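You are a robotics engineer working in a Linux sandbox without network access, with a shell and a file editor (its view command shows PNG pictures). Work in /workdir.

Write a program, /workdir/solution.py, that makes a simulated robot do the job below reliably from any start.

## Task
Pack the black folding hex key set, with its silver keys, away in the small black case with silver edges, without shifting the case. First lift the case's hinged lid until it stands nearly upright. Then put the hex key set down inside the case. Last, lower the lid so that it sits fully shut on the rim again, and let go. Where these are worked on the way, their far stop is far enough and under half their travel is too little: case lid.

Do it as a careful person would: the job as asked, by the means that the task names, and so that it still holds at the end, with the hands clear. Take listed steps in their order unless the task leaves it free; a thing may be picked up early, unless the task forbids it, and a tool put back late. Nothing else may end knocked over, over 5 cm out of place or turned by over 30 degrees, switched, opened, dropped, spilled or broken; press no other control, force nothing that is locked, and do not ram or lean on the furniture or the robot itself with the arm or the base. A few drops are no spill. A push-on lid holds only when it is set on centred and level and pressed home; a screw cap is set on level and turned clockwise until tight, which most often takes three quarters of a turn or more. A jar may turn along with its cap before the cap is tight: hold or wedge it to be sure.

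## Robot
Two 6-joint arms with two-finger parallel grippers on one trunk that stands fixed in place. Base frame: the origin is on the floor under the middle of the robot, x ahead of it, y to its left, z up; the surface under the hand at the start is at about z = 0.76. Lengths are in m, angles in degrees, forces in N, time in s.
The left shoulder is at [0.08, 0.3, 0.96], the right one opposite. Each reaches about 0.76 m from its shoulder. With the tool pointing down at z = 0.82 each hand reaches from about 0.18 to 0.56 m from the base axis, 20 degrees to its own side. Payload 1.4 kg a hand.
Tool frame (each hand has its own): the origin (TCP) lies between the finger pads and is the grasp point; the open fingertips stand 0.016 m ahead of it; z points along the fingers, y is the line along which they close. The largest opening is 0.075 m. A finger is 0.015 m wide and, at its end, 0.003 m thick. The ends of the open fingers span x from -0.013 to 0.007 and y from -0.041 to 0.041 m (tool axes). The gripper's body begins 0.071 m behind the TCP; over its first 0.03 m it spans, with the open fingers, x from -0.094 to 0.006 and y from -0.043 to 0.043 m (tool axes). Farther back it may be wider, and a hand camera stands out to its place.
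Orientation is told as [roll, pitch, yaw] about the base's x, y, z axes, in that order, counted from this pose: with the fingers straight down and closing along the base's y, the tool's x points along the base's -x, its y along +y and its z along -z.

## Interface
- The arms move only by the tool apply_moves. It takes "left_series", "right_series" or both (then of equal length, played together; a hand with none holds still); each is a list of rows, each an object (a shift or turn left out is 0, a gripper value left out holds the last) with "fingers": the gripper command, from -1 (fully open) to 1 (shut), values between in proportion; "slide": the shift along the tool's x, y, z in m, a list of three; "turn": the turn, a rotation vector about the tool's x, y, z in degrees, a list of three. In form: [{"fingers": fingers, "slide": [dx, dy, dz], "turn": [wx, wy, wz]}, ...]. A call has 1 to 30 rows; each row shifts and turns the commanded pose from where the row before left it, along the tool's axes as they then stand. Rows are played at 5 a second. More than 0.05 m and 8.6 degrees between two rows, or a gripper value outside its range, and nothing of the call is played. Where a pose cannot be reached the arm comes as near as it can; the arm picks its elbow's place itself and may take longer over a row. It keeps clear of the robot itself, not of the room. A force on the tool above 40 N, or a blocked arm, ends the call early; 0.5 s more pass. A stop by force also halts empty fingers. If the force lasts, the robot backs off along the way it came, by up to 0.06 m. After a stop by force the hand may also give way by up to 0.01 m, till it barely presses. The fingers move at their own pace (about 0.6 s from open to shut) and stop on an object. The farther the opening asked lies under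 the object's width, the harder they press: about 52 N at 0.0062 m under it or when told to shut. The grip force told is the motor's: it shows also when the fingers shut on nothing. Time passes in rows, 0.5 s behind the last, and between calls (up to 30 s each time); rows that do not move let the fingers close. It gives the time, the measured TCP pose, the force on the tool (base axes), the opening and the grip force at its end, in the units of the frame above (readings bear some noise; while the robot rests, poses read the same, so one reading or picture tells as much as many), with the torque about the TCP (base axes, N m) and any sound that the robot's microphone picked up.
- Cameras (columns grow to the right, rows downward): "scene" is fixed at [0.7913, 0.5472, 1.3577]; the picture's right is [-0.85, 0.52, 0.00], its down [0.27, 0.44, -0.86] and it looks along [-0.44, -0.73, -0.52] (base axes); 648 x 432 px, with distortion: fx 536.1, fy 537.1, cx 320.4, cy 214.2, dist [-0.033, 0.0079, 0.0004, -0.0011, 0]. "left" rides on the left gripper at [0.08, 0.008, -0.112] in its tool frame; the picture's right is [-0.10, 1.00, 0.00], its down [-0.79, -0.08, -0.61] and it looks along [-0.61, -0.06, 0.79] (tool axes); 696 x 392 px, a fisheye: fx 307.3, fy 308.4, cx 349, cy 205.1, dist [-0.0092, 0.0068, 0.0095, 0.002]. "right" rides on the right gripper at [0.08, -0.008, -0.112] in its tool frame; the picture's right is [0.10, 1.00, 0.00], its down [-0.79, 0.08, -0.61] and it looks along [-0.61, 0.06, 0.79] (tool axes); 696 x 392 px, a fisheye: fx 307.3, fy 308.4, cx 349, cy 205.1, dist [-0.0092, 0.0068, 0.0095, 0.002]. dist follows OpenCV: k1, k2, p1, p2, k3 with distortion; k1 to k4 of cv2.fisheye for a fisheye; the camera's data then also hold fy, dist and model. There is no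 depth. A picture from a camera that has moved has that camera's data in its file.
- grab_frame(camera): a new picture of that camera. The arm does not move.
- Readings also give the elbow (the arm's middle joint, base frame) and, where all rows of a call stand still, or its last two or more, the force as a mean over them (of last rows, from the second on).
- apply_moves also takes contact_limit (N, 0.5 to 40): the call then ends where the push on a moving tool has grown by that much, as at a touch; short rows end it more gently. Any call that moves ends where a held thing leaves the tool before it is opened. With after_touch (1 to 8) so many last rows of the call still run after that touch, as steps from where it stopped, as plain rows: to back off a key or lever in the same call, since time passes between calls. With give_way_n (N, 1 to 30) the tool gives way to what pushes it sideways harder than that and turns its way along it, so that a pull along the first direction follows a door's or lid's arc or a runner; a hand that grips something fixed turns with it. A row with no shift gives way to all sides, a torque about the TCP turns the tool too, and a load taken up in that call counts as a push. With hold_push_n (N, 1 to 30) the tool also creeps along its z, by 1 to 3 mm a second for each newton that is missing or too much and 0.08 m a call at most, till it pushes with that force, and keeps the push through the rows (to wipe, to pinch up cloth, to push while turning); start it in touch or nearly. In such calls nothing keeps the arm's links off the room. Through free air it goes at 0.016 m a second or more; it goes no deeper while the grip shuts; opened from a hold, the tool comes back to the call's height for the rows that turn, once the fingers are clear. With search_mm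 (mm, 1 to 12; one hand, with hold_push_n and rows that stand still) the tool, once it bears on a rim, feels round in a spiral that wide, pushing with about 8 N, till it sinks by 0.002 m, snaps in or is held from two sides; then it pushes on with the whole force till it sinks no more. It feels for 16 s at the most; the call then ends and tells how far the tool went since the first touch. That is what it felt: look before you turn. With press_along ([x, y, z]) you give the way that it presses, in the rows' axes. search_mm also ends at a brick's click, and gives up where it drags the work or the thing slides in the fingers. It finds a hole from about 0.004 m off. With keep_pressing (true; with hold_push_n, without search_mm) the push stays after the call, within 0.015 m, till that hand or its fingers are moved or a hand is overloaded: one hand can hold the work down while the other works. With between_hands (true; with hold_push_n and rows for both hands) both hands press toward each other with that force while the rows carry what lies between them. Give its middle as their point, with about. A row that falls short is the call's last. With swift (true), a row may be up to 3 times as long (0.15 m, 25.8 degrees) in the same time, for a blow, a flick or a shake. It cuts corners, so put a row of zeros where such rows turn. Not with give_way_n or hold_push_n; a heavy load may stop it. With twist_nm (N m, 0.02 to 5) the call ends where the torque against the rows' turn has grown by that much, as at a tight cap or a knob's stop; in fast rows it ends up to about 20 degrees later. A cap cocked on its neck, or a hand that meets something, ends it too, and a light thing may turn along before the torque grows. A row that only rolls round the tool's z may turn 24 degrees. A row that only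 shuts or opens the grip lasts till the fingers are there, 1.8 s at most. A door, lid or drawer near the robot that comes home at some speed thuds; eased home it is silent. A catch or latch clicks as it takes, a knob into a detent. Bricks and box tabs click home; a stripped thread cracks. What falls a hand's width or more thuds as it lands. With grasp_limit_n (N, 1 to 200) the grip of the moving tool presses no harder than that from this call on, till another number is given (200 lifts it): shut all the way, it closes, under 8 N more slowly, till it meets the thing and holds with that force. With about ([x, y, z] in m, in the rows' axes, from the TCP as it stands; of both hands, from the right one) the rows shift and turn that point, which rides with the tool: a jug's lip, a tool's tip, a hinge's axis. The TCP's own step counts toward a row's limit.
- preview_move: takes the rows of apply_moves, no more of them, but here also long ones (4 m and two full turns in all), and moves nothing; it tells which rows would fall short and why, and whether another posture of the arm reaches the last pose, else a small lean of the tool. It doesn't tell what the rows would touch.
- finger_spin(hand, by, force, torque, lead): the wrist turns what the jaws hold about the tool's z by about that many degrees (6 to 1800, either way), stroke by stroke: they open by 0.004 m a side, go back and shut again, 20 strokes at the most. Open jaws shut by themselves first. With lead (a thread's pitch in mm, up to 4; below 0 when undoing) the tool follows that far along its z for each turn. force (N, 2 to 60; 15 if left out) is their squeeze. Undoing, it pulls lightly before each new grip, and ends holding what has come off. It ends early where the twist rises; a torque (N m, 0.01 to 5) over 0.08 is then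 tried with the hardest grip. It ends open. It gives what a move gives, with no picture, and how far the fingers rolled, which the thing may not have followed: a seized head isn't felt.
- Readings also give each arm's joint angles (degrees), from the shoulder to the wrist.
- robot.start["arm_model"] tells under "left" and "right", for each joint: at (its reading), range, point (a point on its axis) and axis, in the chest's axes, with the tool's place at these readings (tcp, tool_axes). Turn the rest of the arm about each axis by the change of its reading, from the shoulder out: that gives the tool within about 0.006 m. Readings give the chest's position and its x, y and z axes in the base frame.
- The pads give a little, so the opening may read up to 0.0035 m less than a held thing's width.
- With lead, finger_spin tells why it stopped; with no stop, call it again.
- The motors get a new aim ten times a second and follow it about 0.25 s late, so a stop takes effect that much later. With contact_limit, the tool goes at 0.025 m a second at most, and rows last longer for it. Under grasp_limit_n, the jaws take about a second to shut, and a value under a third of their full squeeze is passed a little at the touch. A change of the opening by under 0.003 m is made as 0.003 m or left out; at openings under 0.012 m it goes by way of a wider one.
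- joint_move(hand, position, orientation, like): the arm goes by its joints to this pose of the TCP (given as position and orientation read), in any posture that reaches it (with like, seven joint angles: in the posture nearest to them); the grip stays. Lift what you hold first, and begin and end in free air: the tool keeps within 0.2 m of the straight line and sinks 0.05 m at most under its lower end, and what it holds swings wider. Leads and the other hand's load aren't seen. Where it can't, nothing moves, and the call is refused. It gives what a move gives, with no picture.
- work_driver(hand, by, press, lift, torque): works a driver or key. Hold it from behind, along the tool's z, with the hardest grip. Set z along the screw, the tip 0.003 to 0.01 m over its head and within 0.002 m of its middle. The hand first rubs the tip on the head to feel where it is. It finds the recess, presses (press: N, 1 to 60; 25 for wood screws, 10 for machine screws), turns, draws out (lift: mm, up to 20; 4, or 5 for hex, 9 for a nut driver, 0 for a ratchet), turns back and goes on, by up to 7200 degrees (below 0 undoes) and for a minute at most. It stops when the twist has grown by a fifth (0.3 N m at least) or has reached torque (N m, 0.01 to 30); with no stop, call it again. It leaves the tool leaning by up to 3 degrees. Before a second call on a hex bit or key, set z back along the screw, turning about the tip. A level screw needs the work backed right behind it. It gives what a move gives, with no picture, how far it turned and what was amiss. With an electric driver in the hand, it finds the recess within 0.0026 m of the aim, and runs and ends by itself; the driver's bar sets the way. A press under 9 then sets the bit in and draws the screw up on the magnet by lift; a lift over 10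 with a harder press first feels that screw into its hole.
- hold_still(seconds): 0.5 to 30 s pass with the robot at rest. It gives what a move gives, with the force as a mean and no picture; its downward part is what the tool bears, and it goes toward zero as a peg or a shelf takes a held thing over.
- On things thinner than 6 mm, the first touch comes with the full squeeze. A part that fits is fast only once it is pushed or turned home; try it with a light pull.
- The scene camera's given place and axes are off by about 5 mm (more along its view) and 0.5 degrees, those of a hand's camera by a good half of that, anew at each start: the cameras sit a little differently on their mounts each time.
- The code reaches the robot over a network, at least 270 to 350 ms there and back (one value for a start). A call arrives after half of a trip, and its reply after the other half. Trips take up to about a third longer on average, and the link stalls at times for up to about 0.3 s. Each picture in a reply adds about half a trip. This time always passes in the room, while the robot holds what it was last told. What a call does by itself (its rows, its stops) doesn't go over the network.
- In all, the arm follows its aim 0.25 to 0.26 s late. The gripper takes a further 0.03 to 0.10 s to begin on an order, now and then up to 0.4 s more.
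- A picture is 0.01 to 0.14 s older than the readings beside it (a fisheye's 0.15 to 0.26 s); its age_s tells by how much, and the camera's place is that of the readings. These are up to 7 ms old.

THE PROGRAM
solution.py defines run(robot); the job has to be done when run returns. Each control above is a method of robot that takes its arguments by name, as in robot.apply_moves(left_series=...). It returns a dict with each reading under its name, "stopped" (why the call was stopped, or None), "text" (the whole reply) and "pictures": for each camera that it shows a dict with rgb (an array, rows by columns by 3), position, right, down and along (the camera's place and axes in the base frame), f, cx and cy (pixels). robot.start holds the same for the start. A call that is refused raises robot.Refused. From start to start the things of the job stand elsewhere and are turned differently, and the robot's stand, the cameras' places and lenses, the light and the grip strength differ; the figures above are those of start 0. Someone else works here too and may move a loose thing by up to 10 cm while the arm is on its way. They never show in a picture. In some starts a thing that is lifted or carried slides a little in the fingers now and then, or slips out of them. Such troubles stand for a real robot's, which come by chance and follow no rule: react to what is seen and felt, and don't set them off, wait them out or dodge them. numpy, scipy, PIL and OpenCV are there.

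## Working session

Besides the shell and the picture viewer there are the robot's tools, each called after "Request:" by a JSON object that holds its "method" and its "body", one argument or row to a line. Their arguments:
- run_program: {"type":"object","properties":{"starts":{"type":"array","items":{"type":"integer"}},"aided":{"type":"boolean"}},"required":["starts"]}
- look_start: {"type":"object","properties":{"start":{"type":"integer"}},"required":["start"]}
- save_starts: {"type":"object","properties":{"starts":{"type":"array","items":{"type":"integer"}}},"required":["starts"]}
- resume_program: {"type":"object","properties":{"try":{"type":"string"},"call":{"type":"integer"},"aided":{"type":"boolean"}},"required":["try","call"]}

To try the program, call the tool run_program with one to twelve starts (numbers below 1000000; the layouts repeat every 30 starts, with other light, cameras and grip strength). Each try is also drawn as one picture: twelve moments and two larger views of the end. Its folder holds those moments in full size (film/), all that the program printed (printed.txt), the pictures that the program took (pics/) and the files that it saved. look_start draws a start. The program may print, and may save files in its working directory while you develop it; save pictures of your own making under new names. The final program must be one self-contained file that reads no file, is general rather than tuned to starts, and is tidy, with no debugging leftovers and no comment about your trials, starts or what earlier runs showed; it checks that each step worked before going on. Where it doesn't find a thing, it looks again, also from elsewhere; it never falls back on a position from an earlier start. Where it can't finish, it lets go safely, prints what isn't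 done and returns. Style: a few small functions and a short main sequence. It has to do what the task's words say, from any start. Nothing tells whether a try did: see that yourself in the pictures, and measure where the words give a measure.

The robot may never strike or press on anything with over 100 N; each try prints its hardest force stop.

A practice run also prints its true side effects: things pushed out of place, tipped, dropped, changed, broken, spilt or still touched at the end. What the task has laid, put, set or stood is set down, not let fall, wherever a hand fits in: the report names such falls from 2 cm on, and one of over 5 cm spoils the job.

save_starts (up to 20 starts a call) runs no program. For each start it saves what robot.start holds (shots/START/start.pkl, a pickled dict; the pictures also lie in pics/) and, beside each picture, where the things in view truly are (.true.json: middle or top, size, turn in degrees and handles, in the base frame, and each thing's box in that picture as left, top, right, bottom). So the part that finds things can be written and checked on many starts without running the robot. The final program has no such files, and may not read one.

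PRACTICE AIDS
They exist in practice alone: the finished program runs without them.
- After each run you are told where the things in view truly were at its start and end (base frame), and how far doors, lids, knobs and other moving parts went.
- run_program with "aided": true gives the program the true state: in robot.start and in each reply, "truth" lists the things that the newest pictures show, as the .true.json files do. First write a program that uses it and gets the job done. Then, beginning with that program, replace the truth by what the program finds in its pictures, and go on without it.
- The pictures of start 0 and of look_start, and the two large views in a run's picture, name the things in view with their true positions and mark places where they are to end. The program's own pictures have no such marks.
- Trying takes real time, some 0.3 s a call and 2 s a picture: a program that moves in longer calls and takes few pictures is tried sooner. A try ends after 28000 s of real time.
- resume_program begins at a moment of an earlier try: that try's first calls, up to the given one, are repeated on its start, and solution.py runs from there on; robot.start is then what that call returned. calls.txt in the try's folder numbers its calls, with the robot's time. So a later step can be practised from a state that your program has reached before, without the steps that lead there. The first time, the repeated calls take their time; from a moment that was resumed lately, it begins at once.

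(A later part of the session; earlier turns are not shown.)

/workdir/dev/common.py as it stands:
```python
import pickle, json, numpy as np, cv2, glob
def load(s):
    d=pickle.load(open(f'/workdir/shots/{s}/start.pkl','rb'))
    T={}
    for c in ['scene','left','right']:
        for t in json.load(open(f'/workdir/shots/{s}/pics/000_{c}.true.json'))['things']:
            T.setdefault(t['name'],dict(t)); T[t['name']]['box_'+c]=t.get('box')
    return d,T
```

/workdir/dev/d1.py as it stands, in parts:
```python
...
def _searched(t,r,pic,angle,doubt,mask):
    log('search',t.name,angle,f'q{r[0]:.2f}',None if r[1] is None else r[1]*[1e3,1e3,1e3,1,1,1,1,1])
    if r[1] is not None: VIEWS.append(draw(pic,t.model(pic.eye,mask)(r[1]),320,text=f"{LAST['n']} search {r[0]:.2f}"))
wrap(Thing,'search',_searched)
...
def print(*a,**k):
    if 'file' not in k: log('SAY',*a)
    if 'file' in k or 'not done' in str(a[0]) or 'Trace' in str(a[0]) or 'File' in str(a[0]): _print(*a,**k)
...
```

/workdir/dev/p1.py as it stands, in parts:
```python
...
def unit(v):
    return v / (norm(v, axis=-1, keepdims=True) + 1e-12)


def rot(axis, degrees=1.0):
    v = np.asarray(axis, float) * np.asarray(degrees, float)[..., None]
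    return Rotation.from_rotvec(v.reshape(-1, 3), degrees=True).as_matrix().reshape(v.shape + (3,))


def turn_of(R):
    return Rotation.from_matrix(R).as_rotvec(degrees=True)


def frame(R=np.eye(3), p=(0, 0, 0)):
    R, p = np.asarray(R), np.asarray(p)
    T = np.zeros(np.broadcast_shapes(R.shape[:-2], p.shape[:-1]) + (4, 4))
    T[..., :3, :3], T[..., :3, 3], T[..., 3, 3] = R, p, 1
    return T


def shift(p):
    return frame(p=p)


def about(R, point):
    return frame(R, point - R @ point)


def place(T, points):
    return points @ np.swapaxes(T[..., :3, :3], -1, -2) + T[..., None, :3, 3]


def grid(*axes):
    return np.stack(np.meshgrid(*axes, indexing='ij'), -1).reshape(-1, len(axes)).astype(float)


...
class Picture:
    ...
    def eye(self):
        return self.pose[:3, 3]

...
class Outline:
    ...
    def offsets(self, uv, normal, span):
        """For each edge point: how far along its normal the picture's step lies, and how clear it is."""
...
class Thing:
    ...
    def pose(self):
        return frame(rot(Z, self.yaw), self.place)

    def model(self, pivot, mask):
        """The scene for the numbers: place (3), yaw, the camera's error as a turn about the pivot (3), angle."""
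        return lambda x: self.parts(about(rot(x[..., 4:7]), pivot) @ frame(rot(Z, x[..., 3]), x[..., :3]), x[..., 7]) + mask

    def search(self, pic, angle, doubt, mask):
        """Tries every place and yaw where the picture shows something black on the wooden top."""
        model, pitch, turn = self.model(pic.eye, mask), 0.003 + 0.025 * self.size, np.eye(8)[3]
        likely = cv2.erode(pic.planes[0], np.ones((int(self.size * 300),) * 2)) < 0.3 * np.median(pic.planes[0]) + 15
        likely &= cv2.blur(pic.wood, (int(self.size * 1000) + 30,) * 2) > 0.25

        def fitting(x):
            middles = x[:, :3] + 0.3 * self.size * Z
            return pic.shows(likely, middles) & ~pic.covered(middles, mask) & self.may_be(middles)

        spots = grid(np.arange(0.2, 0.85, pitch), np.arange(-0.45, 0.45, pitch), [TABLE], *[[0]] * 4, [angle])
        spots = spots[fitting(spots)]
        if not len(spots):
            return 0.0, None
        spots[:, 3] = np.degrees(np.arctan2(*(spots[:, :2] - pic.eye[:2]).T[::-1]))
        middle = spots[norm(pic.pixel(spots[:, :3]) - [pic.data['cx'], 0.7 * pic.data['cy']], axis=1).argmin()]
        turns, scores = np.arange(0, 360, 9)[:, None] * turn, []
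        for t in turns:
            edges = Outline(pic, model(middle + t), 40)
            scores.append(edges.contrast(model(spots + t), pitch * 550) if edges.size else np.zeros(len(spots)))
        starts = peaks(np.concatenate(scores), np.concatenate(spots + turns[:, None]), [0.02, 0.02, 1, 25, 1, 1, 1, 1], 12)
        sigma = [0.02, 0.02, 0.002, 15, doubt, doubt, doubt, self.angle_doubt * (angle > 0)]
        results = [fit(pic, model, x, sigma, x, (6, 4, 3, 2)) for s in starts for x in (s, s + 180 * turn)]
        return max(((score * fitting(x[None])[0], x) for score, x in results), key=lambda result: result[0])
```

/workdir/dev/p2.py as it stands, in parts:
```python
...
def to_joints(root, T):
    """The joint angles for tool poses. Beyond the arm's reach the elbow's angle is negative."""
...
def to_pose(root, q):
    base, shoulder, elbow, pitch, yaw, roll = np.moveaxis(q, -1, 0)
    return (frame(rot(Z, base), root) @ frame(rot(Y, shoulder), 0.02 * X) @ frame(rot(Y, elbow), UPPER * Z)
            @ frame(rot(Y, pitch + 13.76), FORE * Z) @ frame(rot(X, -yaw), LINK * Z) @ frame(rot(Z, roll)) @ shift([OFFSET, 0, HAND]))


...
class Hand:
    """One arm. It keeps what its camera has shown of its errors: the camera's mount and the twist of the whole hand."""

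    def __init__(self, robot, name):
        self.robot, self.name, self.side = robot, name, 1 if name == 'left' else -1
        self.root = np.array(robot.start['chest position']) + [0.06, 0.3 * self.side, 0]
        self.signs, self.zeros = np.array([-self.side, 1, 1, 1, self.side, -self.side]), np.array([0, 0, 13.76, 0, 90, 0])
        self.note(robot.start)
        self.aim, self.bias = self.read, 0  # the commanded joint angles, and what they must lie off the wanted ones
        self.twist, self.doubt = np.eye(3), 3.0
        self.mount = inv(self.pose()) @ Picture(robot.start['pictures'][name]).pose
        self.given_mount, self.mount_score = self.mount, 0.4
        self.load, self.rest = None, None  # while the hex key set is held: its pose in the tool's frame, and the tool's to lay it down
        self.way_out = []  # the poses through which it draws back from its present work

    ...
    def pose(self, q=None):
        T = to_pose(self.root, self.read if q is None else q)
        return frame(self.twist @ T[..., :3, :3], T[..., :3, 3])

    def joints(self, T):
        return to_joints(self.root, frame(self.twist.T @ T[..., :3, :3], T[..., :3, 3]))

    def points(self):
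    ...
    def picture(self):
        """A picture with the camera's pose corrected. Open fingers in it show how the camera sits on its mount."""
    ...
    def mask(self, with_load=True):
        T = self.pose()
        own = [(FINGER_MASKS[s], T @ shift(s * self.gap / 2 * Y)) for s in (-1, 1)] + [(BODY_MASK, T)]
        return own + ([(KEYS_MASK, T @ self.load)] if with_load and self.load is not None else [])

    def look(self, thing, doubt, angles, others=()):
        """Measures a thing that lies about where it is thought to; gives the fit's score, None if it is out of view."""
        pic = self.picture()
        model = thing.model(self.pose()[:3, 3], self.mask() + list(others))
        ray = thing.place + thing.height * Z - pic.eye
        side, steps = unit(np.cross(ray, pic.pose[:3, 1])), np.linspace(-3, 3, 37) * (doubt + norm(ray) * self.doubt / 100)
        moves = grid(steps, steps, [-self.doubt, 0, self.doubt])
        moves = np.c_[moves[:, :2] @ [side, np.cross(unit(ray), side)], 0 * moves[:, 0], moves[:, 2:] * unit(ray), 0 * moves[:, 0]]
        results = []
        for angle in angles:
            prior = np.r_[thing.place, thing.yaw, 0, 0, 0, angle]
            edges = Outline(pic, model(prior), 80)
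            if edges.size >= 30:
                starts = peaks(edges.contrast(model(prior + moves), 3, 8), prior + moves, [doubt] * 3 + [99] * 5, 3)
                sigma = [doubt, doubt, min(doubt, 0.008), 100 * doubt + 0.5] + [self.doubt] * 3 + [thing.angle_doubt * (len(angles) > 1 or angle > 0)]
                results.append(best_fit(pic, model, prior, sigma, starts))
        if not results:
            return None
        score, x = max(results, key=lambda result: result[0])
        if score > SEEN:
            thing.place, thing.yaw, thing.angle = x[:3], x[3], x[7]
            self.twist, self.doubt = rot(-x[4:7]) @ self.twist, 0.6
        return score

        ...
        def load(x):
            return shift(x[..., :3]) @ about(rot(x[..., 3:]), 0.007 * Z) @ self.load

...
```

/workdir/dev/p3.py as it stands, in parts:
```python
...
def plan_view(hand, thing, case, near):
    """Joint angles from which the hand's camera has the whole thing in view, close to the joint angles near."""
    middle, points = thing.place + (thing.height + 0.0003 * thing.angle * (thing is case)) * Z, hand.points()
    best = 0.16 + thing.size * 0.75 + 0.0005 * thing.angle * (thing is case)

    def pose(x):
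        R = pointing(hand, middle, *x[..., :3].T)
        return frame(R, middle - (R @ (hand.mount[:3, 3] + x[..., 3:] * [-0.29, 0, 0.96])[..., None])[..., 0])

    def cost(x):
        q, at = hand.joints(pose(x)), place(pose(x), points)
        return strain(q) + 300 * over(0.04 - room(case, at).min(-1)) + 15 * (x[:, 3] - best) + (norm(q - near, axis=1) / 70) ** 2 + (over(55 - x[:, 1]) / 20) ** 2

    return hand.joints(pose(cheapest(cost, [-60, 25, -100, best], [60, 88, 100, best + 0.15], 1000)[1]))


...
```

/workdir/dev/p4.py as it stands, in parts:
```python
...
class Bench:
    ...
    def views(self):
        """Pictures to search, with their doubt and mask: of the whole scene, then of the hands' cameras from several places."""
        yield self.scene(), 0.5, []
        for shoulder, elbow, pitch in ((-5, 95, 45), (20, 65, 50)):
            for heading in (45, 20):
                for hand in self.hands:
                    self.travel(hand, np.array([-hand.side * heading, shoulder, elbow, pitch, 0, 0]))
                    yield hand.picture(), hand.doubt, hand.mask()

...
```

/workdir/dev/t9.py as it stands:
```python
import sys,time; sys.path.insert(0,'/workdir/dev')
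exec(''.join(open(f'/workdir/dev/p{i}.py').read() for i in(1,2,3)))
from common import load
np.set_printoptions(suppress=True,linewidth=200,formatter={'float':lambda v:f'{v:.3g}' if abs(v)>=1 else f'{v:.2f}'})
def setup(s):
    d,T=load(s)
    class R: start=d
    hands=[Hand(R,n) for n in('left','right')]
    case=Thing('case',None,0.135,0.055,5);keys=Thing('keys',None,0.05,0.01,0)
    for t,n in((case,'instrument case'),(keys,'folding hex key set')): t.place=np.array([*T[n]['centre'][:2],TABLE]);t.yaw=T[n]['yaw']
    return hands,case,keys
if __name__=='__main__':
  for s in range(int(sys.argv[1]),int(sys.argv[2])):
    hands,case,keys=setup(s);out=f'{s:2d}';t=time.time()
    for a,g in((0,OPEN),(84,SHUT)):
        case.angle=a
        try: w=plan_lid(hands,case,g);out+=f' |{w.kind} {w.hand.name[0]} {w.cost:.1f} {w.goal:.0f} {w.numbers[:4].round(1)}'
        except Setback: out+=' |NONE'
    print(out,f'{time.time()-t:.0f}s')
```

```bash
cd /workdir/dev; export OMP_NUM_THREADS=1 OPENBLAS_NUM_THREADS=1
cat > t24.py <<'E'
from t9 import *
import pickle,glob
from scipy.optimize import least_squares
np.set_printoptions(formatter={'float':lambda v:f'{v:5.1f}'})
sets=[]
for f in sorted(glob.glob('../runs/*/errs.pkl')):
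    E=pickle.load(open(f,'rb'))
    for n in('left','right'):
        S=[e for e in E if e['name']==n and e['score']>0.68]
        if len(S)>=4: sets.append((f[8:19]+n[0],S))
def true(e): return shift(e['x'][:3])@about(rot(e['x'][3:6]),e['F'][:3,3])@e['F']
def res(S,fk):
    R=[]
    for e in S:
        A,B=true(e),fk(e)
        # error where it matters: the case's position as seen from the tool
        p=e['P'][:3,3]+0.1*Z
        R.append(np.r_[(place(inv(A),p)-place(inv(B),p))[0]@A[:3,:3].T*1000,turn_of(A[:3,:3]@B[:3,:3].T)])
    return np.array(R)
MODELS={
 'base twist':(6,[10]*3+[5]*3,lambda e,p:frame(rot(p[3:6])@e['F'][:3,:3],e['F'][:3,3]+p[:3]/1e3)),
 'roll+shift':(4,[10]*3+[9],lambda e,p:shift(p[:3]/1e3)@to_pose(e['root'],e['q']+p[3]*np.eye(6)[5])),
 'joints':(6,[1]*5+[9],lambda e,p:to_pose(e['root'],e['q']+p)),
 'joints+shift':(9,[1]*5+[9]+[3]*3,lambda e,p:shift(p[6:9]/1e3)@to_pose(e['root'],e['q']+p[:6])),
 'joints+tool':(9,[1]*5+[9]+[.5]*3,lambda e,p:to_pose(e['root'],e['q']+p[:6])@frame(rot(p[6:9]))),
 'roll+tool+shift':(10,[10]*3+[9]+[.5]*3+[1]*3,lambda e,p:shift(p[:3]/1e3)@to_pose(e['root'],e['q']+p[3]*np.eye(6)[5])@frame(rot(p[4:7]),p[7:10]/1e3)),
}
if __name__=='__main__':
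  for name,(n,sig,fk) in MODELS.items():
    A=[];P=[]
    for tag,S in sets:
        w=np.array([1/2]*3+[1/0.5]*3)
        r=least_squares(lambda p:np.r_[(res(S,lambda e:fk(e,p))*w).ravel(),p/sig],np.zeros(n),loss='soft_l1')
        A.append(res(S,lambda e:fk(e,r.x)));P.append(r.x)
        if name=='joints': print(tag,len(S),r.x,'rms',np.sqrt((A[-1]**2).mean(0)))
    A=np.concatenate(A);print(name,'rms',np.sqrt((A**2).mean(0)),'med',np.median(np.abs(A),0),'| mean',np.mean(P,0),'sd',np.std(P,0))
E
python3 t24.py
```

```text
base twist rms [  4.5   3.0   4.3   1.0   1.3   1.5] med [  1.7   1.6   1.6   0.4   0.6   0.5] | mean [  0.6   1.0  -6.0  -0.1   0.9   0.6] sd [  2.4   3.9   6.7   2.4   1.9   1.5]
roll+shift rms [  3.3   2.9   3.2   1.4   1.7   1.0] med [  1.7   1.3   1.3   0.7   0.8   0.5] | mean [ -1.1   1.3  -7.9  -0.4] sd [  2.5   5.1   8.4   2.9]
017_start0/l 8 [  0.0   1.2  -0.7   1.1   1.2   2.8] rms [  1.4   1.7   2.5   1.0   0.8   0.5]
017_start25l 4 [  0.4   0.7   0.9   1.0  -0.3   2.1] rms [  3.2   1.7   2.8   0.2   2.1   0.4]
017_start25r 8 [ -0.1   3.1  -3.7   5.1  -1.4  -2.5] rms [  4.6   2.5   7.3   0.8   2.3   1.1]
017_start29l 4 [  0.9   2.3  -1.7   3.4  -0.4   1.0] rms [  0.6   2.1   1.7   0.3   0.4   0.1]
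017_start29r 9 [  0.3   2.1  -2.1   2.1  -1.0  -3.1] rms [  2.2   4.0   2.3   0.4   0.4   0.3]
017_start9/r 9 [  0.3  -0.3   0.1  -0.2  -0.5  -0.5] rms [  1.7   1.7   1.7   0.2   0.5   0.5]
018_start20l 21 [ -0.1   0.7  -1.1   0.7   0.9  -4.9] rms [  2.8   2.4   2.2   0.4   0.7   0.8]
018_start20r 15 [ -0.4  -0.4   1.3  -0.6   1.1   6.9] rms [  3.3   1.6   3.6   0.7   0.4   1.4]
018_start28l 9 [  1.1   0.5  -0.6   1.7  -2.3   0.1] rms [  1.3   1.6   2.9   1.1   1.0   0.3]
018_start28r 12 [  0.0   1.0  -0.8   1.2  -0.5  -3.8] rms [  2.9   2.1   2.3   0.8   0.6   0.7]
018_start6/l 8 [  0.2   0.2   0.4  -0.3  -0.4   0.4] rms [  2.0   1.6   2.4   0.7   0.8   0.4]
018_start6/r 5 [  0.7  -0.1   0.2  -0.2  -1.2  -2.4] rms [  0.6   0.5   1.2   0.2   0.3   0.1]
018_start9/r 12 [  0.2  -0.6   0.8  -0.9  -0.3  -0.6] rms [  2.9   2.4   1.4   0.3   0.5   0.6]
joints rms [  2.7   2.2   3.0   0.6   0.9   0.8] med [  1.4   1.3   1.5   0.3   0.4   0.3] | mean [  0.3   0.8  -0.5   1.1  -0.4  -0.3] sd [  0.4   1.1   1.3   1.6   1.0   3.0]
joints+shift rms [  2.1   1.8   2.7   0.6   0.9   0.7] med [  0.9   1.1   1.3   0.3   0.4   0.3] | mean [  0.3   0.5  -0.1   1.0  -0.4  -0.4   2.0  -0.5   0.5] sd [  0.3   0.4   0.4   1.4   0.9   3.1   4.8   2.9   2.2]
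joints+tool rms [  2.6   2.3   2.8   0.6   0.8   0.7] med [  1.4   1.3   1.3   0.3   0.4   0.3] | mean [  0.3   0.8  -0.5   1.1  -0.4  -0.3  -0.0  -0.0  -0.0] sd [  0.4   1.1   1.4   1.6   1.0   3.1   0.6   0.3   0.2]
roll+tool+shift rms [  3.2   2.5   2.7   1.0   1.4   0.9] med [  1.5   1.2   1.1   0.4   0.6   0.4] | mean [ -0.6   1.2  -6.5  -0.4   0.3   0.9   0.0   0.0  -0.1   0.6] sd [  2.5   4.0   6.7   2.9   1.0   1.0   0.1   0.5   0.7   1.4]
```

```bash
cd /workdir/dev; export OMP_NUM_THREADS=1 OPENBLAS_NUM_THREADS=1
cat > t25.py <<'E'
from t24 import *
def jac(root,q,p):
    T=to_pose(root,q);D=to_pose(root,q+0.01*np.eye(6));l=place(inv(T),p)
    return np.c_[(place(D,l)[:,0]-p)*1000/0.01,turn_of(D[:,:3,:3]@T[:3,:3].T)/0.01].T
def grav(root,q):
    # potential-energy slope of a mass at the hand
    D=to_pose(root,np.r_[[q],q+0.01*np.eye(6)]);z=place(D,np.array([-0.03,0,-0.11]))[:,0,2]
    return -(z[1:]-z[0])/np.radians(0.01)
rows=[]
for k,(tag,S) in enumerate(sets):
    for e in S:
        p=e['P'][:3,3]+0.1*Z;A=true(e);l=place(inv(A),p)
        y=np.r_[(p-place(e['F'],l)[0])*1000,e['x'][3:6]]
        rows.append((k,y,jac(e['root'],e['q'],p),grav(e['root'],e['q']),e))
K=len(sets)
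def run(name,feat,sig,per):
    nf=len(sig);npr=len(per)
    M=[]
    for k,y,J,g,e in rows:
        m=np.zeros((6,nf+K*npr));f,own=feat(J,g,e);m[:,:nf]=f;m[:,nf+k*npr:nf+(k+1)*npr]=own;M.append(m)
    M=np.array(M);Yv=np.array([r[1] for r in rows]);s=np.array([1.5]*3+[0.35]*3);pr=np.r_[sig,np.tile(per,K)];w=np.ones(len(M))
    for it in range(8):
        A=(M/s[:,None]*np.sqrt(w)[:,None,None]).reshape(-1,M.shape[2]);b=(Yv/s*np.sqrt(w)[:,None]).ravel()
        x=np.linalg.solve(A.T@A+np.diag(1/pr**2),A.T@b);R=Yv-M@x;w=1/(1+((R/s)**2).mean(1)/2)
    print(name,'rms',np.sqrt((R**2).mean(0)),'med',np.median(np.abs(R),0).round(2).tolist(),'\n   glob',x[:nf].round(2).tolist(),'\n   per sd',x[nf:].reshape(K,npr).std(0).round(2).tolist())
    return R,x[nf:].reshape(K,npr)
I3=np.r_[np.eye(3),np.zeros((3,3))]
run('off',lambda J,g,e:(J,J),[1]*6,[1]*5+[5])
run('sag',lambda J,g,e:(np.c_[J,J*g],J),[1]*6+[20]*6,[1]*5+[5])
run('play',lambda J,g,e:(np.c_[J,J*np.tanh(g/0.01)],J),[1]*6+[2]*6,[1]*5+[5])
run('both',lambda J,g,e:(np.c_[J,J*g,J*np.tanh(g/0.01)],J),[1]*6+[20]*6+[2]*6,[1]*5+[5])
run('both+shift',lambda J,g,e:(np.c_[J,J*g,J*np.tanh(g/0.01),I3],np.c_[J,I3]),[1]*6+[20]*6+[2]*6+[5]*3,[1]*5+[5]+[2]*3)
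def tool(e): R=e['F'][:3,:3];return np.r_[R,np.zeros((3,3))]
run('both+tool',lambda J,g,e:(np.c_[J,J*g,J*np.tanh(g/0.01),tool(e)],np.c_[J,tool(e)]),[1]*6+[20]*6+[2]*6+[5]*3,[1]*5+[5]+[2]*3)
R,P=run('perplay',lambda J,g,e:(np.c_[J,J*g,J*np.tanh(g/0.01)],np.c_[J,(J*np.tanh(g/0.01))[:,3:]]),[1]*6+[20]*6+[2]*6,[1]*5+[5]+[1]*3)
for (t,_),p in zip(sets,P): print(t,p)
E
python3 t25.py
```

```text
off rms [  2.9   2.2   3.1   0.6   0.9   0.8] med [1.39, 1.48, 1.56, 0.31, 0.43, 0.31] 
   glob [0.26, 0.86, -0.67, 1.1, -0.34, -0.12] 
   per sd [0.43, 0.94, 0.87, 1.26, 0.91, 2.97]
sag rms [  2.8   2.2   3.1   0.6   0.9   0.7] med [1.43, 1.39, 1.48, 0.3, 0.46, 0.3] 
   glob [0.25, 0.69, -1.24, 1.32, -0.29, -0.13, -0.0, 0.31, 1.74, -2.03, 2.83, -0.87] 
   per sd [0.42, 0.94, 0.84, 1.25, 0.91, 2.98]
play rms [  2.8   2.2   3.1   0.6   0.9   0.7] med [1.36, 1.46, 1.54, 0.3, 0.45, 0.27] 
   glob [0.25, 0.18, -0.15, 1.11, -0.31, -0.13, -0.0, 0.73, -0.61, 0.06, 0.19, -0.03] 
   per sd [0.43, 0.94, 0.86, 1.25, 0.91, 2.98]
both rms [  2.7   2.2   3.1   0.6   0.9   0.7] med [1.43, 1.39, 1.5, 0.29, 0.48, 0.28] 
   glob [0.26, 0.15, -0.31, 1.35, -0.35, -0.12, -0.0, 0.27, 2.35, -2.92, -2.25, -1.79, -0.0, 0.62, -1.25, 0.11, 0.29, 0.03] 
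   per sd [0.43, 0.93, 0.82, 1.25, 0.92, 2.97]
both+shift rms [  2.2   1.9   2.9   0.6   0.9   0.7] med [1.03, 1.2, 1.29, 0.26, 0.44, 0.26] 
   glob [0.19, 0.17, -0.23, 1.19, -0.31, -0.15, -0.0, 0.11, 1.88, -1.94, 0.41, -2.03, -0.0, 0.69, -0.92, 0.03, 0.17, 0.03, 1.23, 0.44, 1.63] 
   per sd [0.35, 0.58, 0.39, 1.18, 0.87, 3.02, 2.99, 1.82, 1.35]
both+tool rms [  2.5   1.9   2.7   0.6   0.9   0.7] med [0.97, 1.04, 1.22, 0.29, 0.46, 0.29] 
   glob [0.27, 0.11, -0.32, 1.56, -0.33, -0.12, -0.0, 0.49, 2.51, -3.19, -0.26, -2.34, -0.0, 0.43, -1.29, 0.09, 0.23, 0.04, -0.32, -0.26, 1.06] 
   per sd [0.43, 0.69, 0.62, 1.32, 0.91, 2.99, 1.5, 1.33, 2.03]
perplay rms [  2.4   2.0   3.1   0.6   0.9   0.6] med [1.27, 1.28, 1.55, 0.32, 0.49, 0.29] 
   glob [0.27, 0.18, -0.35, 1.03, -0.35, -0.11, -0.0, 0.16, 2.51, -3.08, -0.74, -5.41, -0.0, 0.71, -1.42, 0.58, 0.1, 0.15] 
   per sd [0.45, 0.97, 0.88, 0.73, 1.07, 2.92, 0.67, 0.45, 0.26]
017_start0/l [ -0.3   0.3  -0.3   0.2   1.6   2.8   0.2  -0.2   0.1]
017_start25l [  0.1   0.1   0.6   0.2  -0.1   2.2   0.2   0.3  -0.2]
017_start25r [ -0.4   1.7  -1.3   1.2  -0.8  -2.3   1.2  -0.3  -0.4]
017_start29l [  0.7   1.5  -1.3   1.2  -0.0   1.1   1.2   0.1  -0.0]
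017_start29r [  0.4   1.2  -0.7   0.9  -1.3  -2.2  -0.4  -1.0   0.7]
017_start9/r [  0.1  -1.1   0.7  -0.6  -0.2  -0.4  -0.6   0.1  -0.2]
018_start20l [ -0.3  -0.1  -0.5  -0.1   1.3  -4.9  -0.1   0.2  -0.1]
018_start20r [ -0.8  -0.7   0.2  -0.0   2.1   6.6  -0.0   1.0  -0.0]
018_start28l [  0.8  -0.0  -0.7   0.7  -1.7   0.0   0.7  -0.3   0.1]
018_start28r [ -0.3   0.2  -0.5   0.2  -0.0  -3.7   0.2  -0.1   0.2]
018_start6/l [ -0.1  -0.6   1.0  -0.7  -0.1   0.6  -0.7   0.0   0.1]
018_start6/r [  0.5  -0.8   0.9  -1.0  -1.0  -2.4  -0.6  -0.1  -0.2]
018_start9/r [ -0.1  -1.6   1.6  -1.1  -0.1  -0.4  -1.1   0.3  -0.2]
```

```bash
cd /workdir/dev; export OMP_NUM_THREADS=1 OPENBLAS_NUM_THREADS=1
cat > t26.py <<'E'
exec(open('t25.py').read().split("K=len(sets)")[0])
np.set_printoptions(formatter={'float':lambda v:f'{v:5.2f}'})
G=np.zeros((6,4));G[:3,:3]=np.eye(3);G[5,3]=1
def twistJ(e):
    r=(e['P'][:3,3]+0.1*Z-e['F'][:3,3])*1000
    return np.r_[np.cross(np.eye(3),r).T*np.radians(1),np.eye(3)]
def sim(name,Jf,first,later,full=False,mean=0):
    err=[]
    for rep in range(6):
      rng=np.random.default_rng(rep)
      for k in range(len(sets)):
        R=[r for r in rows if r[0]==k];n=len(first);x=np.r_[np.zeros(n)+mean,rng.normal(size=4)*[5,5,1,.5]];P=np.diag(np.r_[first,8,8,3,1]**2);last=None
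        for _,y,J,g,e in R:
            H=np.c_[Jf(J,e),G]
            if last is not None:
                d=norm(e['q']-last['q'])
                if e['n']-last['n']<9: err.append(np.r_[d,y-H@x])
                near=e['n']-last['n']<9
                if full: P=P+np.diag(np.r_[np.array(later)*np.sqrt(min(d,100)/100+0.05),*([1,1,1,.2] if near else [12,12,2,1.5])]**2)
                else: P=np.diag(np.r_[later,*([3,3,3,.8] if near else [12,12,8,1.7])]**2)
            S=H@P@H.T+np.diag([.7]*3+[.25]*3)**2;Kg=P@H.T@inv(S);x=x+Kg@(y-H@x);P=P-Kg@H@P;last=e
    err=np.array(err);m=err[:,0]>30;pos,ang=norm(err[:,1:4],axis=1),norm(err[:,4:],axis=1)
    print(f'{name:14s} far n{m.sum()//6} pos',np.percentile(pos[m],[50,90,100]),'ang',np.percentile(ang[m],[50,90,100]),'| near',np.percentile(pos[~m],[50,90]),np.percentile(ang[~m],[50,90]))
sim('twist',lambda J,e:twistJ(e),[3]*3,[.6]*3)
sim('wrist',lambda J,e:J[:,3:],[1.5,1.2,4],[.6]*3)
sim('wrist1',lambda J,e:J[:,3:],[1.5,1.2,4],[1]*3)
sim('joints',lambda J,e:J,[.4,.8,.8,1.3,1,4],[.1,.2,.2,.6,.6,.6])
sim('ekf wrist',lambda J,e:J[:,3:],[1.5,1.2,4],[.6]*3,True)
sim('ekf joints',lambda J,e:J,[.4,.8,.8,1.3,1,4],[.1,.2,.2,.6,.6,.6],True)
sim('ekf joints m',lambda J,e:J,[.4,.8,.8,1.3,1,4],[.1,.2,.2,.6,.6,.6],True,np.array([0,.5,0,1,0,0]))
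E
python3 t26.py
```

```text
twist          far n37 pos [ 7.09 22.58 38.44] ang [ 2.22  6.93  8.63] | near [ 2.31  7.63] [ 0.61  2.42]
wrist          far n37 pos [ 5.03 11.25 16.85] ang [ 1.25  3.19  4.02] | near [ 2.35  7.56] [ 0.57  2.36]
wrist1         far n37 pos [ 5.18 10.54 16.46] ang [ 1.37  3.33  3.95] | near [ 2.38  7.55] [ 0.57  2.16]
joints         far n37 pos [ 4.94 10.17 16.87] ang [ 1.25  3.19  3.99] | near [ 2.33  7.59] [ 0.58  2.19]
ekf wrist      far n37 pos [ 4.66  9.50 15.60] ang [ 1.27  3.37  4.08] | near [ 2.76  7.70] [ 0.59  2.46]
ekf joints     far n37 pos [ 4.63 10.29 15.35] ang [ 1.28  3.32  4.08] | near [ 2.47  7.58] [ 0.61  2.33]
ekf joints m   far n37 pos [ 4.49 10.30 15.10] ang [ 1.28  3.35  4.08] | near [ 2.46  7.61] [ 0.61  2.35]
```

```bash
cd /workdir/dev; export OMP_NUM_THREADS=1 OPENBLAS_NUM_THREADS=1; mkdir -p old/018; cp p?.py d1.py old/018/
python3 - <<'E'
def sub(f,*pairs):
    s=open(f).read()
    for a,b in pairs:
        assert s.count(a)==1,(f,a,s.count(a))
        s=s.replace(a,b)
    open(f,'w').write(s)
sub('p1.py',
('''    def model(self, pivot, mask):
        """The scene for the numbers: place (3), yaw, the camera's error as a turn about the pivot (3), angle."""
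        return lambda x: self.parts(about(rot(x[..., 4:7]), pivot) @ frame(rot(Z, x[..., 3]), x[..., :3]), x[..., 7]) + mask
''','''    def model(self, error, mask):
        """The scene for the numbers: place (3), yaw, three from which error() makes the camera's error, angle."""
        return lambda x: self.parts(error(x[..., 4:7]) @ frame(rot(Z, x[..., 3]), x[..., :3]), x[..., 7]) + mask
'''),
("self.model(pic.eye, mask), 0.003","self.model(lambda v: about(rot(v), pic.eye), mask), 0.003"))
sub('p2.py',
("the camera's mount and the twist of the whole hand.","the camera's mount and the wrist joints' offsets."),
("        self.twist, self.doubt = np.eye(3), 3.0\n","        self.offsets, self.looked_from = np.zeros(6), None\n"),
('''        T = to_pose(self.root, self.read if q is None else q)
        return frame(self.twist @ T[..., :3, :3], T[..., :3, 3])
''','''        return to_pose(self.root, (self.read if q is None else q) + self.offsets)
'''),
("        return to_joints(self.root, frame(self.twist.T @ T[..., :3, :3], T[..., :3, 3]))\n","        return to_joints(self.root, T) - self.offsets\n"),
('''        pic = self.picture()
        model = thing.model(self.pose()[:3, 3], self.mask() + list(others))
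        ray = thing.place + thing.height * Z - pic.eye
        side, steps = unit(np.cross(ray, pic.pose[:3, 1])), np.linspace(-3, 3, 37) * (doubt + norm(ray) * self.doubt / 100)
        moves = grid(steps, steps, [-self.doubt, 0, self.doubt])
        moves = np.c_[moves[:, :2] @ [side, np.cross(unit(ray), side)], 0 * moves[:, 0], moves[:, 2:] * unit(ray), 0 * moves[:, 0]]
''','''        pic, wrist, play = self.picture(), np.eye(6)[3:], np.array([1.8, 1.5, 4])
        if self.looked_from is not None:
            change = min(norm(self.read - self.looked_from) / 80, 1)
            doubt, play = doubt + 0.002 * change, np.full(3, 0.5 + change)
        model = thing.model(lambda v: self.pose() @ inv(self.pose(self.read + v @ wrist)), self.mask() + list(others))
        ray = thing.place + thing.height * Z - pic.eye
        side, steps = unit(np.cross(ray, pic.pose[:3, 1])), np.linspace(-3, 3, 37) * (doubt + norm(ray) * play[2] / 100)
        moves = grid(steps, steps, [-play[2], 0, play[2]]) @ [np.r_[side, [0] * 5], np.r_[np.cross(unit(ray), side), [0] * 5], np.eye(8)[6]]
'''),
("100 * doubt + 0.5] + [self.doubt] * 3 + [thing.angle_doubt * (len(angles) > 1 or angle > 0)]","100 * doubt + 0.5, *play, thing.angle_doubt * (len(angles) > 1 or angle > 0)]"),
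("            self.twist, self.doubt = rot(-x[4:7]) @ self.twist, 0.6\n","            self.offsets, self.looked_from = self.offsets + x[4:7] @ wrist, self.read\n"))
sub('p3.py',
('''    """Joint angles from which the hand's camera has the whole thing in view, close to the joint angles near."""''','''    """Joint angles, close to those near, from which the hand's camera has the whole thing in view, beside what it holds."""'''),
('''        return frame(R, middle - (R @ (hand.mount[:3, 3] + x[..., 3:] * [-0.29, 0, 0.96])[..., None])[..., 0])
''','''        sight = unit(np.sign(x[..., 4:]) * (hand.load is not None) * 0.55 * Y + [-0.29, 0, 0.96])
        return frame(R, middle - (R @ (hand.mount[:3, 3] + x[..., 3:4] * sight)[..., None])[..., 0])
'''),
("[-60, 25, -100, best], [60, 88, 100, best + 0.15], 1000)","[-60, 25, -100, best, -1], [60, 88, 100, best + 0.15, 1], 2000)"))
sub('p4.py',("yield hand.picture(), hand.doubt, hand.mask()","yield hand.picture(), 3, hand.mask()"))
sub('d1.py',("t.model(pic.eye,mask)(r[1])","t.model(lambda v:about(rot(v),pic.eye),mask)(r[1])"))
E
cd ..; for a in "9 95 135" "28 60 150"; do set -- $a; awk -F'[][]' "\$2>=$2 && \$2<=$3" runs/018_start$1/log.txt | grep -v "  move\|search\|l grip 0.034" | cut -c1-175; echo; done
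```

```text
[96] r hex  3 q0.63 [] [5.6 2.1 -2.2 0.1 0.0 -0.2 0.1 0.0] a0.0 lid 87 case [-2.0 4.6 0.0] y-2 hex [58.8 155.4 10.0] y-46 t0
[99] r grip 0 {'force': 40} -> 0.031 lid 87 case [-2.0 4.6 0.0] y-2 hex [59.3 156.8 11.0] y-46 t1
[101] r load q0.69 [] [1.2 -0.2 3.3 -0.1 2.3 -0.1]  lid 87 case [-2.0 4.6 0.0] y-2 hex [50.9 160.6 57.0] y-45 t2
[101] placing [7.4 -32.4 2.3 -4.1 -7.3] low 35 mid [-4.1 -7.3 68.5]
[104] r travel [-2.0 35.0 50.0 60.0 33.0 -47.0] [-0.3 0.6 0.3 0.4 -0.2 -0.0]
[105] r case 12 out of view lid 87 case [-2.0 4.6 0.0] y-2 hex [-144.2 27.7 194.0] y-11 t9
[106] r travel [0.0 -50.0 116.0 40.0 0.0 0.0] [-0.2 0.3 -0.5 0.9 0.4 -0.4]
[107] SAY putting the hex key set in: the case was not where it had been
[108] r load q0.61 [] [0.7 0.2 1.1 0.1 -5.8 0.1]  lid 87 case [-2.0 4.6 0.0] y-2 hex [-269.3 246.3 287.0] y-64 t35
[108] placing [4.2 -33.5 5.1 2.2 -0.4] low 24 mid [2.2 -0.4 58.4]
[109] r travel [-2.0 39.0 41.0 66.0 33.0 -47.0] [-0.1 -0.4 0.8 -0.1 -0.5 0.4]
[110] r case 12 out of view lid 87 case [-2.0 4.6 0.0] y-2 hex [-143.9 22.3 204.0] y-14 t13
[111] r travel [0.0 -50.0 116.0 40.0 0.0 0.0] [-0.4 0.1 -0.2 1.1 0.6 -0.4]
[112] SAY putting the hex key set in: the case was not where it had been
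[113] r load q0.66 [] [0.1 0.1 -0.0 -0.2 -0.1 0.0]  lid 87 case [-2.0 4.6 0.0] y-2 hex [-269.7 247.2 285.0] y-64 t35
[113] placing [5.2 -34.1 6.3 -11.1 1.8] low 24 mid [-11.1 1.8 58.9]
[114] STOP stopped (right hand): the held thing left the tool; the commanded pose is now the measured one
[114] SAY putting the hex key set in: stopped (right hand): the held thing left the tool; the commanded pose is now the measured one
[115] r travel [0.0 -50.0 116.0 40.0 0.0 0.0] [-0.3 0.0 -0.4 0.2 0.4 -0.2]
[116] pickplan right 8.9 [-28.3 2.3 -1.0 -8.4 177.9 51.5 -97.3 -6.2 -1.8]
[117] r grip 0.075 {} -> 0.075 lid 87 case [-2.0 4.6 0.0] y-2 hex [-139.7 77.2 15.0] y20 t90
[118] r travel [-3.0 25.0 82.0 53.0 1.0 95.0] [0.2 -0.6 0.8 -0.5 -0.2 -0.2]
[119] r hex  12 q0.82 [0.77] [-1.5 0.6 -2.2 -0.2 -0.0 0.0 -0.0 0.0] a90.0 lid 87 case [-2.0 4.6 0.0] y-2 hex [-139.7 77.2 15.0] y20 t90
[119] pickplan right 10.4 [-31.4 7.1 -0.4 -17.4 168.5 49.1 71.4 3.1 5.4]
[120] r grip 0.05 {} -> 0.0499 lid 87 case [-2.0 4.6 0.0] y-2 hex [-139.7 77.2 15.0] y20 t90
[121] r travel [-1.0 22.0 99.0 28.0 -8.0 95.0] [-0.3 0.7 -0.5 0.4 0.3 -0.1]
[124] r hex  3 q0.65 [] [1.3 -0.0 -0.8 0.2 -0.0 -0.0 0.1 0.0] a90.0 lid 87 case [-2.0 4.6 0.0] y-2 hex [-139.7 77.2 15.0] y20 t90
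[126] r hex  3 q0.66 [] [0.5 0.4 0.1 0.0 -0.0 -0.0 0.0 0.0] a90.0 lid 87 case [-2.0 4.6 0.0] y-2 hex [-139.7 77.2 15.0] y20 t90
[128] r grip 0 {'force': 40} -> 0.0214 lid 87 case [-2.0 4.6 0.0] y-2 hex [-137.2 71.7 17.0] y19 t79
[130] r load q0.58 [] [2.4 0.1 6.6 0.6 -4.7 -0.2]  lid 87 case [-2.0 4.6 0.0] y-2 hex [-141.0 79.9 57.0] y19 t77
[130] placing [181.3 52.0 85.6 -11.5 -1.8] low 7 mid [-11.5 -1.8 53.2]
[133] r travel [-2.0 41.0 37.0 70.0 33.0 -52.0] [0.1 -0.4 0.6 0.2 -0.5 0.2]
[134] r case 12 q0.68 [0.62] [-6.8 -0.9 -1.6 0.2 -0.0 0.1 0.0 1.1] a85.1 lid 87 case [-2.0 4.6 0.0] y-2 hex [-127.0 16.9 191.0] y169 t90
[135] r load q0.69 [] [-0.4 0.1 2.3 0.5 0.2 0.4]  lid 87 case [-2.0 4.6 0.0] y-2 hex [-127.0 16.9 191.0] y169 t90
[135] placing [184.6 51.5 87.1 6.0 -6.5] low 16 mid [6.0 -6.5 61.7]

[60] r case 12 q0.70 [0.51] [10.4 5.0 -1.5 0.1 0.3 -0.6 0.0 3.9] a87.9 lid 88 case [-4.7 3.8 0.0] y0 hex [151.1 111.9 10.0] y-112 t0
[60] pickplan left 47.2 [-36.9 -38.3 0.4 20.4 -1.4 -26.4 -12.9 -20.7 -11.7]
[61] r travel [0.0 -50.0 116.0 40.0 0.0 0.0] [0.3 0.2 -0.6 -0.4 -0.0 0.1]
[62] regrasp 13.9 left [-28.2 -30.7 0.6 22.0 -250.0 -375.6 -53.5]
[63] l grip 0.075 {} -> 0.0743 lid 88 case [-4.7 3.8 0.0] y0 hex [151.1 111.9 10.0] y-112 t0
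[64] l travel [-4.0 54.0 35.0 46.0 -14.0 53.0] [0.2 -0.8 1.6 -1.3 0.5 -0.3]
[65] l hex  12 q0.78 [] [7.0 -8.0 -1.5 -1.1 0.1 0.0 -0.2 0.0] a0.0 lid 88 case [-4.7 3.8 0.0] y0 hex [151.1 111.9 10.0] y-112 t0
[65] SAY laying the hex key set ready: the hex key set is out of reach
[65] pickplan left 39.4 [-35.3 -45.4 0.9 22.0 -9.9 -24.1 -2.5 -14.5 -16.9]
[66] r travel [0.0 -50.0 116.0 40.0 0.0 0.0] [0.3 0.2 -0.6 -0.4 -0.0 0.1]
[67] regrasp 12.4 left [-35.4 -35.9 0.7 22.0 -250.0 -364.5 -8.0]
[67] l grip 0.075 {} -> 0.0743 lid 88 case [-4.7 3.8 0.0] y0 hex [151.1 111.9 10.0] y-112 t0
[68] l travel [-4.0 54.0 34.0 46.0 -16.0 59.0] [0.2 -0.2 -0.1 0.2 0.5 -0.2]
[69] l hex  12 q0.78 [] [0.3 -0.3 -1.2 -0.2 0.0 0.1 -0.0 0.0] a0.0 lid 88 case [-4.7 3.8 0.0] y0 hex [151.1 111.9 10.0] y-112 t0
[70] l grip 0.05 {} -> 0.0504 lid 88 case [-4.7 3.8 0.0] y0 hex [151.1 111.9 10.0] y-112 t0
[73] l travel [-2.0 73.0 17.0 42.0 -27.0 72.0] [-0.2 -1.1 1.1 -0.8 0.3 -0.3]
[76] l hex  3 q0.66 [] [0.6 0.8 5.1 0.1 -0.1 0.0 0.1 0.0] a0.0 lid 88 case [-4.7 3.8 0.0] y0 hex [151.1 111.9 10.0] y-112 t0
[79] l hex  3 q0.59 [] [-1.8 -0.9 1.8 -0.0 0.0 0.0 -0.1 0.0] a0.0 lid 88 case [-4.7 3.8 0.0] y0 hex [151.1 111.9 10.0] y-112 t0
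[81] l grip 0 {'force': 40} -> 0.033 lid 88 case [-4.7 3.8 0.0] y0 hex [154.3 107.9 12.0] y-113 t6
[85] l travel [-56.0 63.0 36.0 40.0 28.0 -40.0] [-0.2 1.4 0.0 0.8 -0.7 0.1]
[88] l grip 0.05 {} -> 0.0498 lid 88 case [-4.7 3.8 0.0] y0 hex [-268.3 -31.0 10.0] y-45 t0
[90] r travel [0.0 -50.0 116.0 40.0 0.0 0.0] [0.3 0.2 -0.6 -0.4 -0.0 0.1]
[91] pickplan right 10.7 [29.9 -15.9 0.9 -7.7 7.2 -48.1 5.2 -17.1 -1.9]
[92] r grip 0.075 {} -> 0.0743 lid 88 case [-4.7 3.8 0.0] y0 hex [-265.2 -27.2 10.0] y-53 t0
[93] r travel [18.0 39.0 58.0 60.0 -3.0 34.0] [-0.1 -0.5 0.4 -0.1 0.2 -0.0]
[94] r hex  12 q0.81 [] [6.5 -1.6 3.8 -1.5 -0.1 -0.0 -0.2 0.0] a0.0 lid 88 case [-4.7 3.8 0.0] y0 hex [-265.2 -27.2 10.0] y-53 t0
[94] pickplan right 8.5 [35.2 -14.8 0.6 -0.7 7.2 -49.9 2.4 -12.8 -3.6]
[95] r grip 0.05 {} -> 0.0504 lid 88 case [-4.7 3.8 0.0] y0 hex [-265.2 -27.2 10.0] y-53 t0
[96] r travel [15.0 48.0 56.0 50.0 -5.0 32.0] [0.1 -0.2 0.0 0.8 0.4 0.3]
[99] r hex  3 q0.62 [] [-0.1 2.6 -0.1 -0.0 0.0 0.0 -0.1 0.0] a0.0 lid 88 case [-4.7 3.8 0.0] y0 hex [-265.2 -27.2 10.0] y-53 t0
[101] r hex  3 q0.73 [] [-0.5 0.0 -0.6 -0.0 -0.1 0.0 -0.0 0.0] a0.0 lid 88 case [-4.7 3.8 0.0] y0 hex [-265.2 -27.2 10.0] y-53 t0
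[104] r grip 0 {'force': 40} -> 0.0304 lid 88 case [-4.7 3.8 0.0] y0 hex [-265.2 -27.2 11.0] y-51 t0
[106] r load q0.67 [] [4.8 -0.4 1.6 -0.1 -4.6 -0.4]  lid 88 case [-4.7 3.8 0.0] y0 hex [-269.9 -23.4 58.0] y-52 t1
[106] placing [8.0 -52.0 1.1 -18.7 -5.1] low 11 mid [-18.7 -5.1 53.5]
[107] r travel [24.0 44.0 35.0 46.0 10.0 -8.0] [0.1 0.9 0.6 -0.1 -0.5 0.2]
[108] r case 12 q0.79 [0.79] [-3.9 -0.4 -2.2 -0.5 0.0 0.0 -0.0 0.0] a40.0 lid 88 case [-4.7 3.8 0.0] y0 hex [-146.9 4.5 175.0] y2 t26
[109] r load q0.52 [] [0.0 0.0 1.2 0.3 2.2 0.0]  lid 88 case [-4.7 3.8 0.0] y0 hex [-146.9 4.5 175.0] y2 t26
[109] placing [18.5 -45.3 -25.6 -29.6 10.6] low 176 mid [-29.6 10.6 219.4]
[112] r travel [32.0 58.0 13.0 33.0 -4.0 -14.0] [0.1 0.2 0.3 1.1 0.4 0.2]
[115] r case 3 q0.00 [] [1.8 -10.6 -3.7 0.0 0.3 0.2 -0.5 0.0] a40.0 lid 88 case [-4.7 3.8 0.0] y0 hex [-34.3 8.5 218.0] y17 t47
[115] SAY putting the hex key set in: the case was not clearly seen from close by
[116] r load q0.65 [] [-0.0 0.2 2.1 0.6 -1.5 0.3]  lid 88 case [-4.7 3.8 0.0] y0 hex [-34.3 8.5 218.0] y17 t47
[116] placing [17.7 -46.7 -26.5 -29.8 15.2] low 176 mid [-29.8 15.2 220.1]
[119] r travel [35.0 48.0 35.0 44.0 -11.0 -16.0] [-0.1 -0.6 0.9 -0.0 0.6 0.4]
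[120] r case 12 q0.87 [0.81] [-1.7 2.2 -0.3 -0.6 0.0 -0.0 -0.1 0.0] a70.0 lid 88 case [-4.7 3.8 0.0] y0 hex [-131.5 33.1 166.0] y15 t29
[121] r load q0.46 [] [0.3 -0.1 1.1 0.2 3.8 -0.5]  lid 88 case [-4.7 3.8 0.0] y0 hex [-131.5 33.1 166.0] y15 t29
[121] placing [-12.4 -47.1 20.0 -19.2 -17.3] low 65 mid [-19.2 -17.3 108.4]
[124] r travel [20.0 62.0 24.0 16.0 24.0 8.0] [-0.1 0.4 0.5 0.7 -0.6 -0.1]
[127] r case 3 q0.34 [] [-1.6 2.0 3.7 0.5 0.1 0.3 0.3 3.6] a73.6 lid 88 case [-4.7 3.8 0.0] y0 hex [-24.5 -17.5 145.0] y-15 t51
[127] SAY putting the hex key set in: the case was not clearly seen from close by
[128] r load q0.36 [] [-1.8 0.3 1.0 0.3 -3.1 0.3]  lid 88 case [-4.7 3.8 0.0] y0 hex [-24.5 -17.5 145.0] y-15 t51
[128] placing [-3.2 -52.0 16.6 -18.9 -13.0] low 56 mid [-18.9 -13.0 100.2]
[129] r travel [20.0 46.0 36.0 44.0 21.0 -2.0] [0.3 0.8 0.3 -0.1 0.0 0.2]
[130] r case 12 q0.83 [0.83] [6.8 -0.6 -5.7 1.1 -0.3 -0.1 0.1 0.0] a55.0 lid 88 case [-4.7 3.8 0.0] y0 hex [-145.9 1.0 166.0] y-7 t30
[131] r load q0.60 [] [1.4 -0.2 -0.4 -0.1 3.7 -0.3]  lid 88 case [-4.7 3.8 0.0] y0 hex [-145.1 0.4 166.0] y-7 t30
[131] placing [10.3 -44.2 -22.6 -30.0 -19.8] low 163 mid [-30.0 -19.8 206.0]
[134] r travel [29.0 59.0 14.0 30.0 -3.0 -12.0] [0.1 -1.3 2.8 -0.1 0.3 0.3]
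[137] r case 3 q0.32 [] [3.9 -4.8 -2.4 -0.4 -0.7 -0.4 -0.3 -1.8] a53.2 lid 88 case [-4.7 3.8 0.0] y0 hex [-29.5 -23.7 228.0] y12 t50
[138] r load q0.69 [] [0.1 -0.2 -0.2 -0.2 2.4 -0.5]  lid 88 case [-4.7 3.8 0.0] y0 hex [-29.5 -23.7 228.0] y12 t50
[138] placing [13.2 -40.4 -25.3 -29.8 -18.2] low 163 mid [-29.8 -18.2 204.3]
[141] r case 3 q0.52 [] [4.4 -5.3 -2.8 -0.1 -0.7 -0.5 -0.1 -1.8] a53.2 lid 88 case [-4.7 3.8 0.0] y0 hex [-23.0 -25.2 210.0] y16 t51
[142] r load q0.64 [] [-0.1 0.2 -0.2 0.5 -4.0 0.5]  lid 88 case [-4.7 3.8 0.0] y0 hex [-23.0 -25.2 210.0] y16 t51
[142] placing [15.6 -44.2 -26.7 -30.0 -17.3] low 168 mid [-30.0 -17.3 211.1]
[149] r grip 0.039 {} -> 0.0395 lid 88 case [-3.9 3.1 0.0] y0 hex [-9.3 7.6 21.0] y161 t95
```

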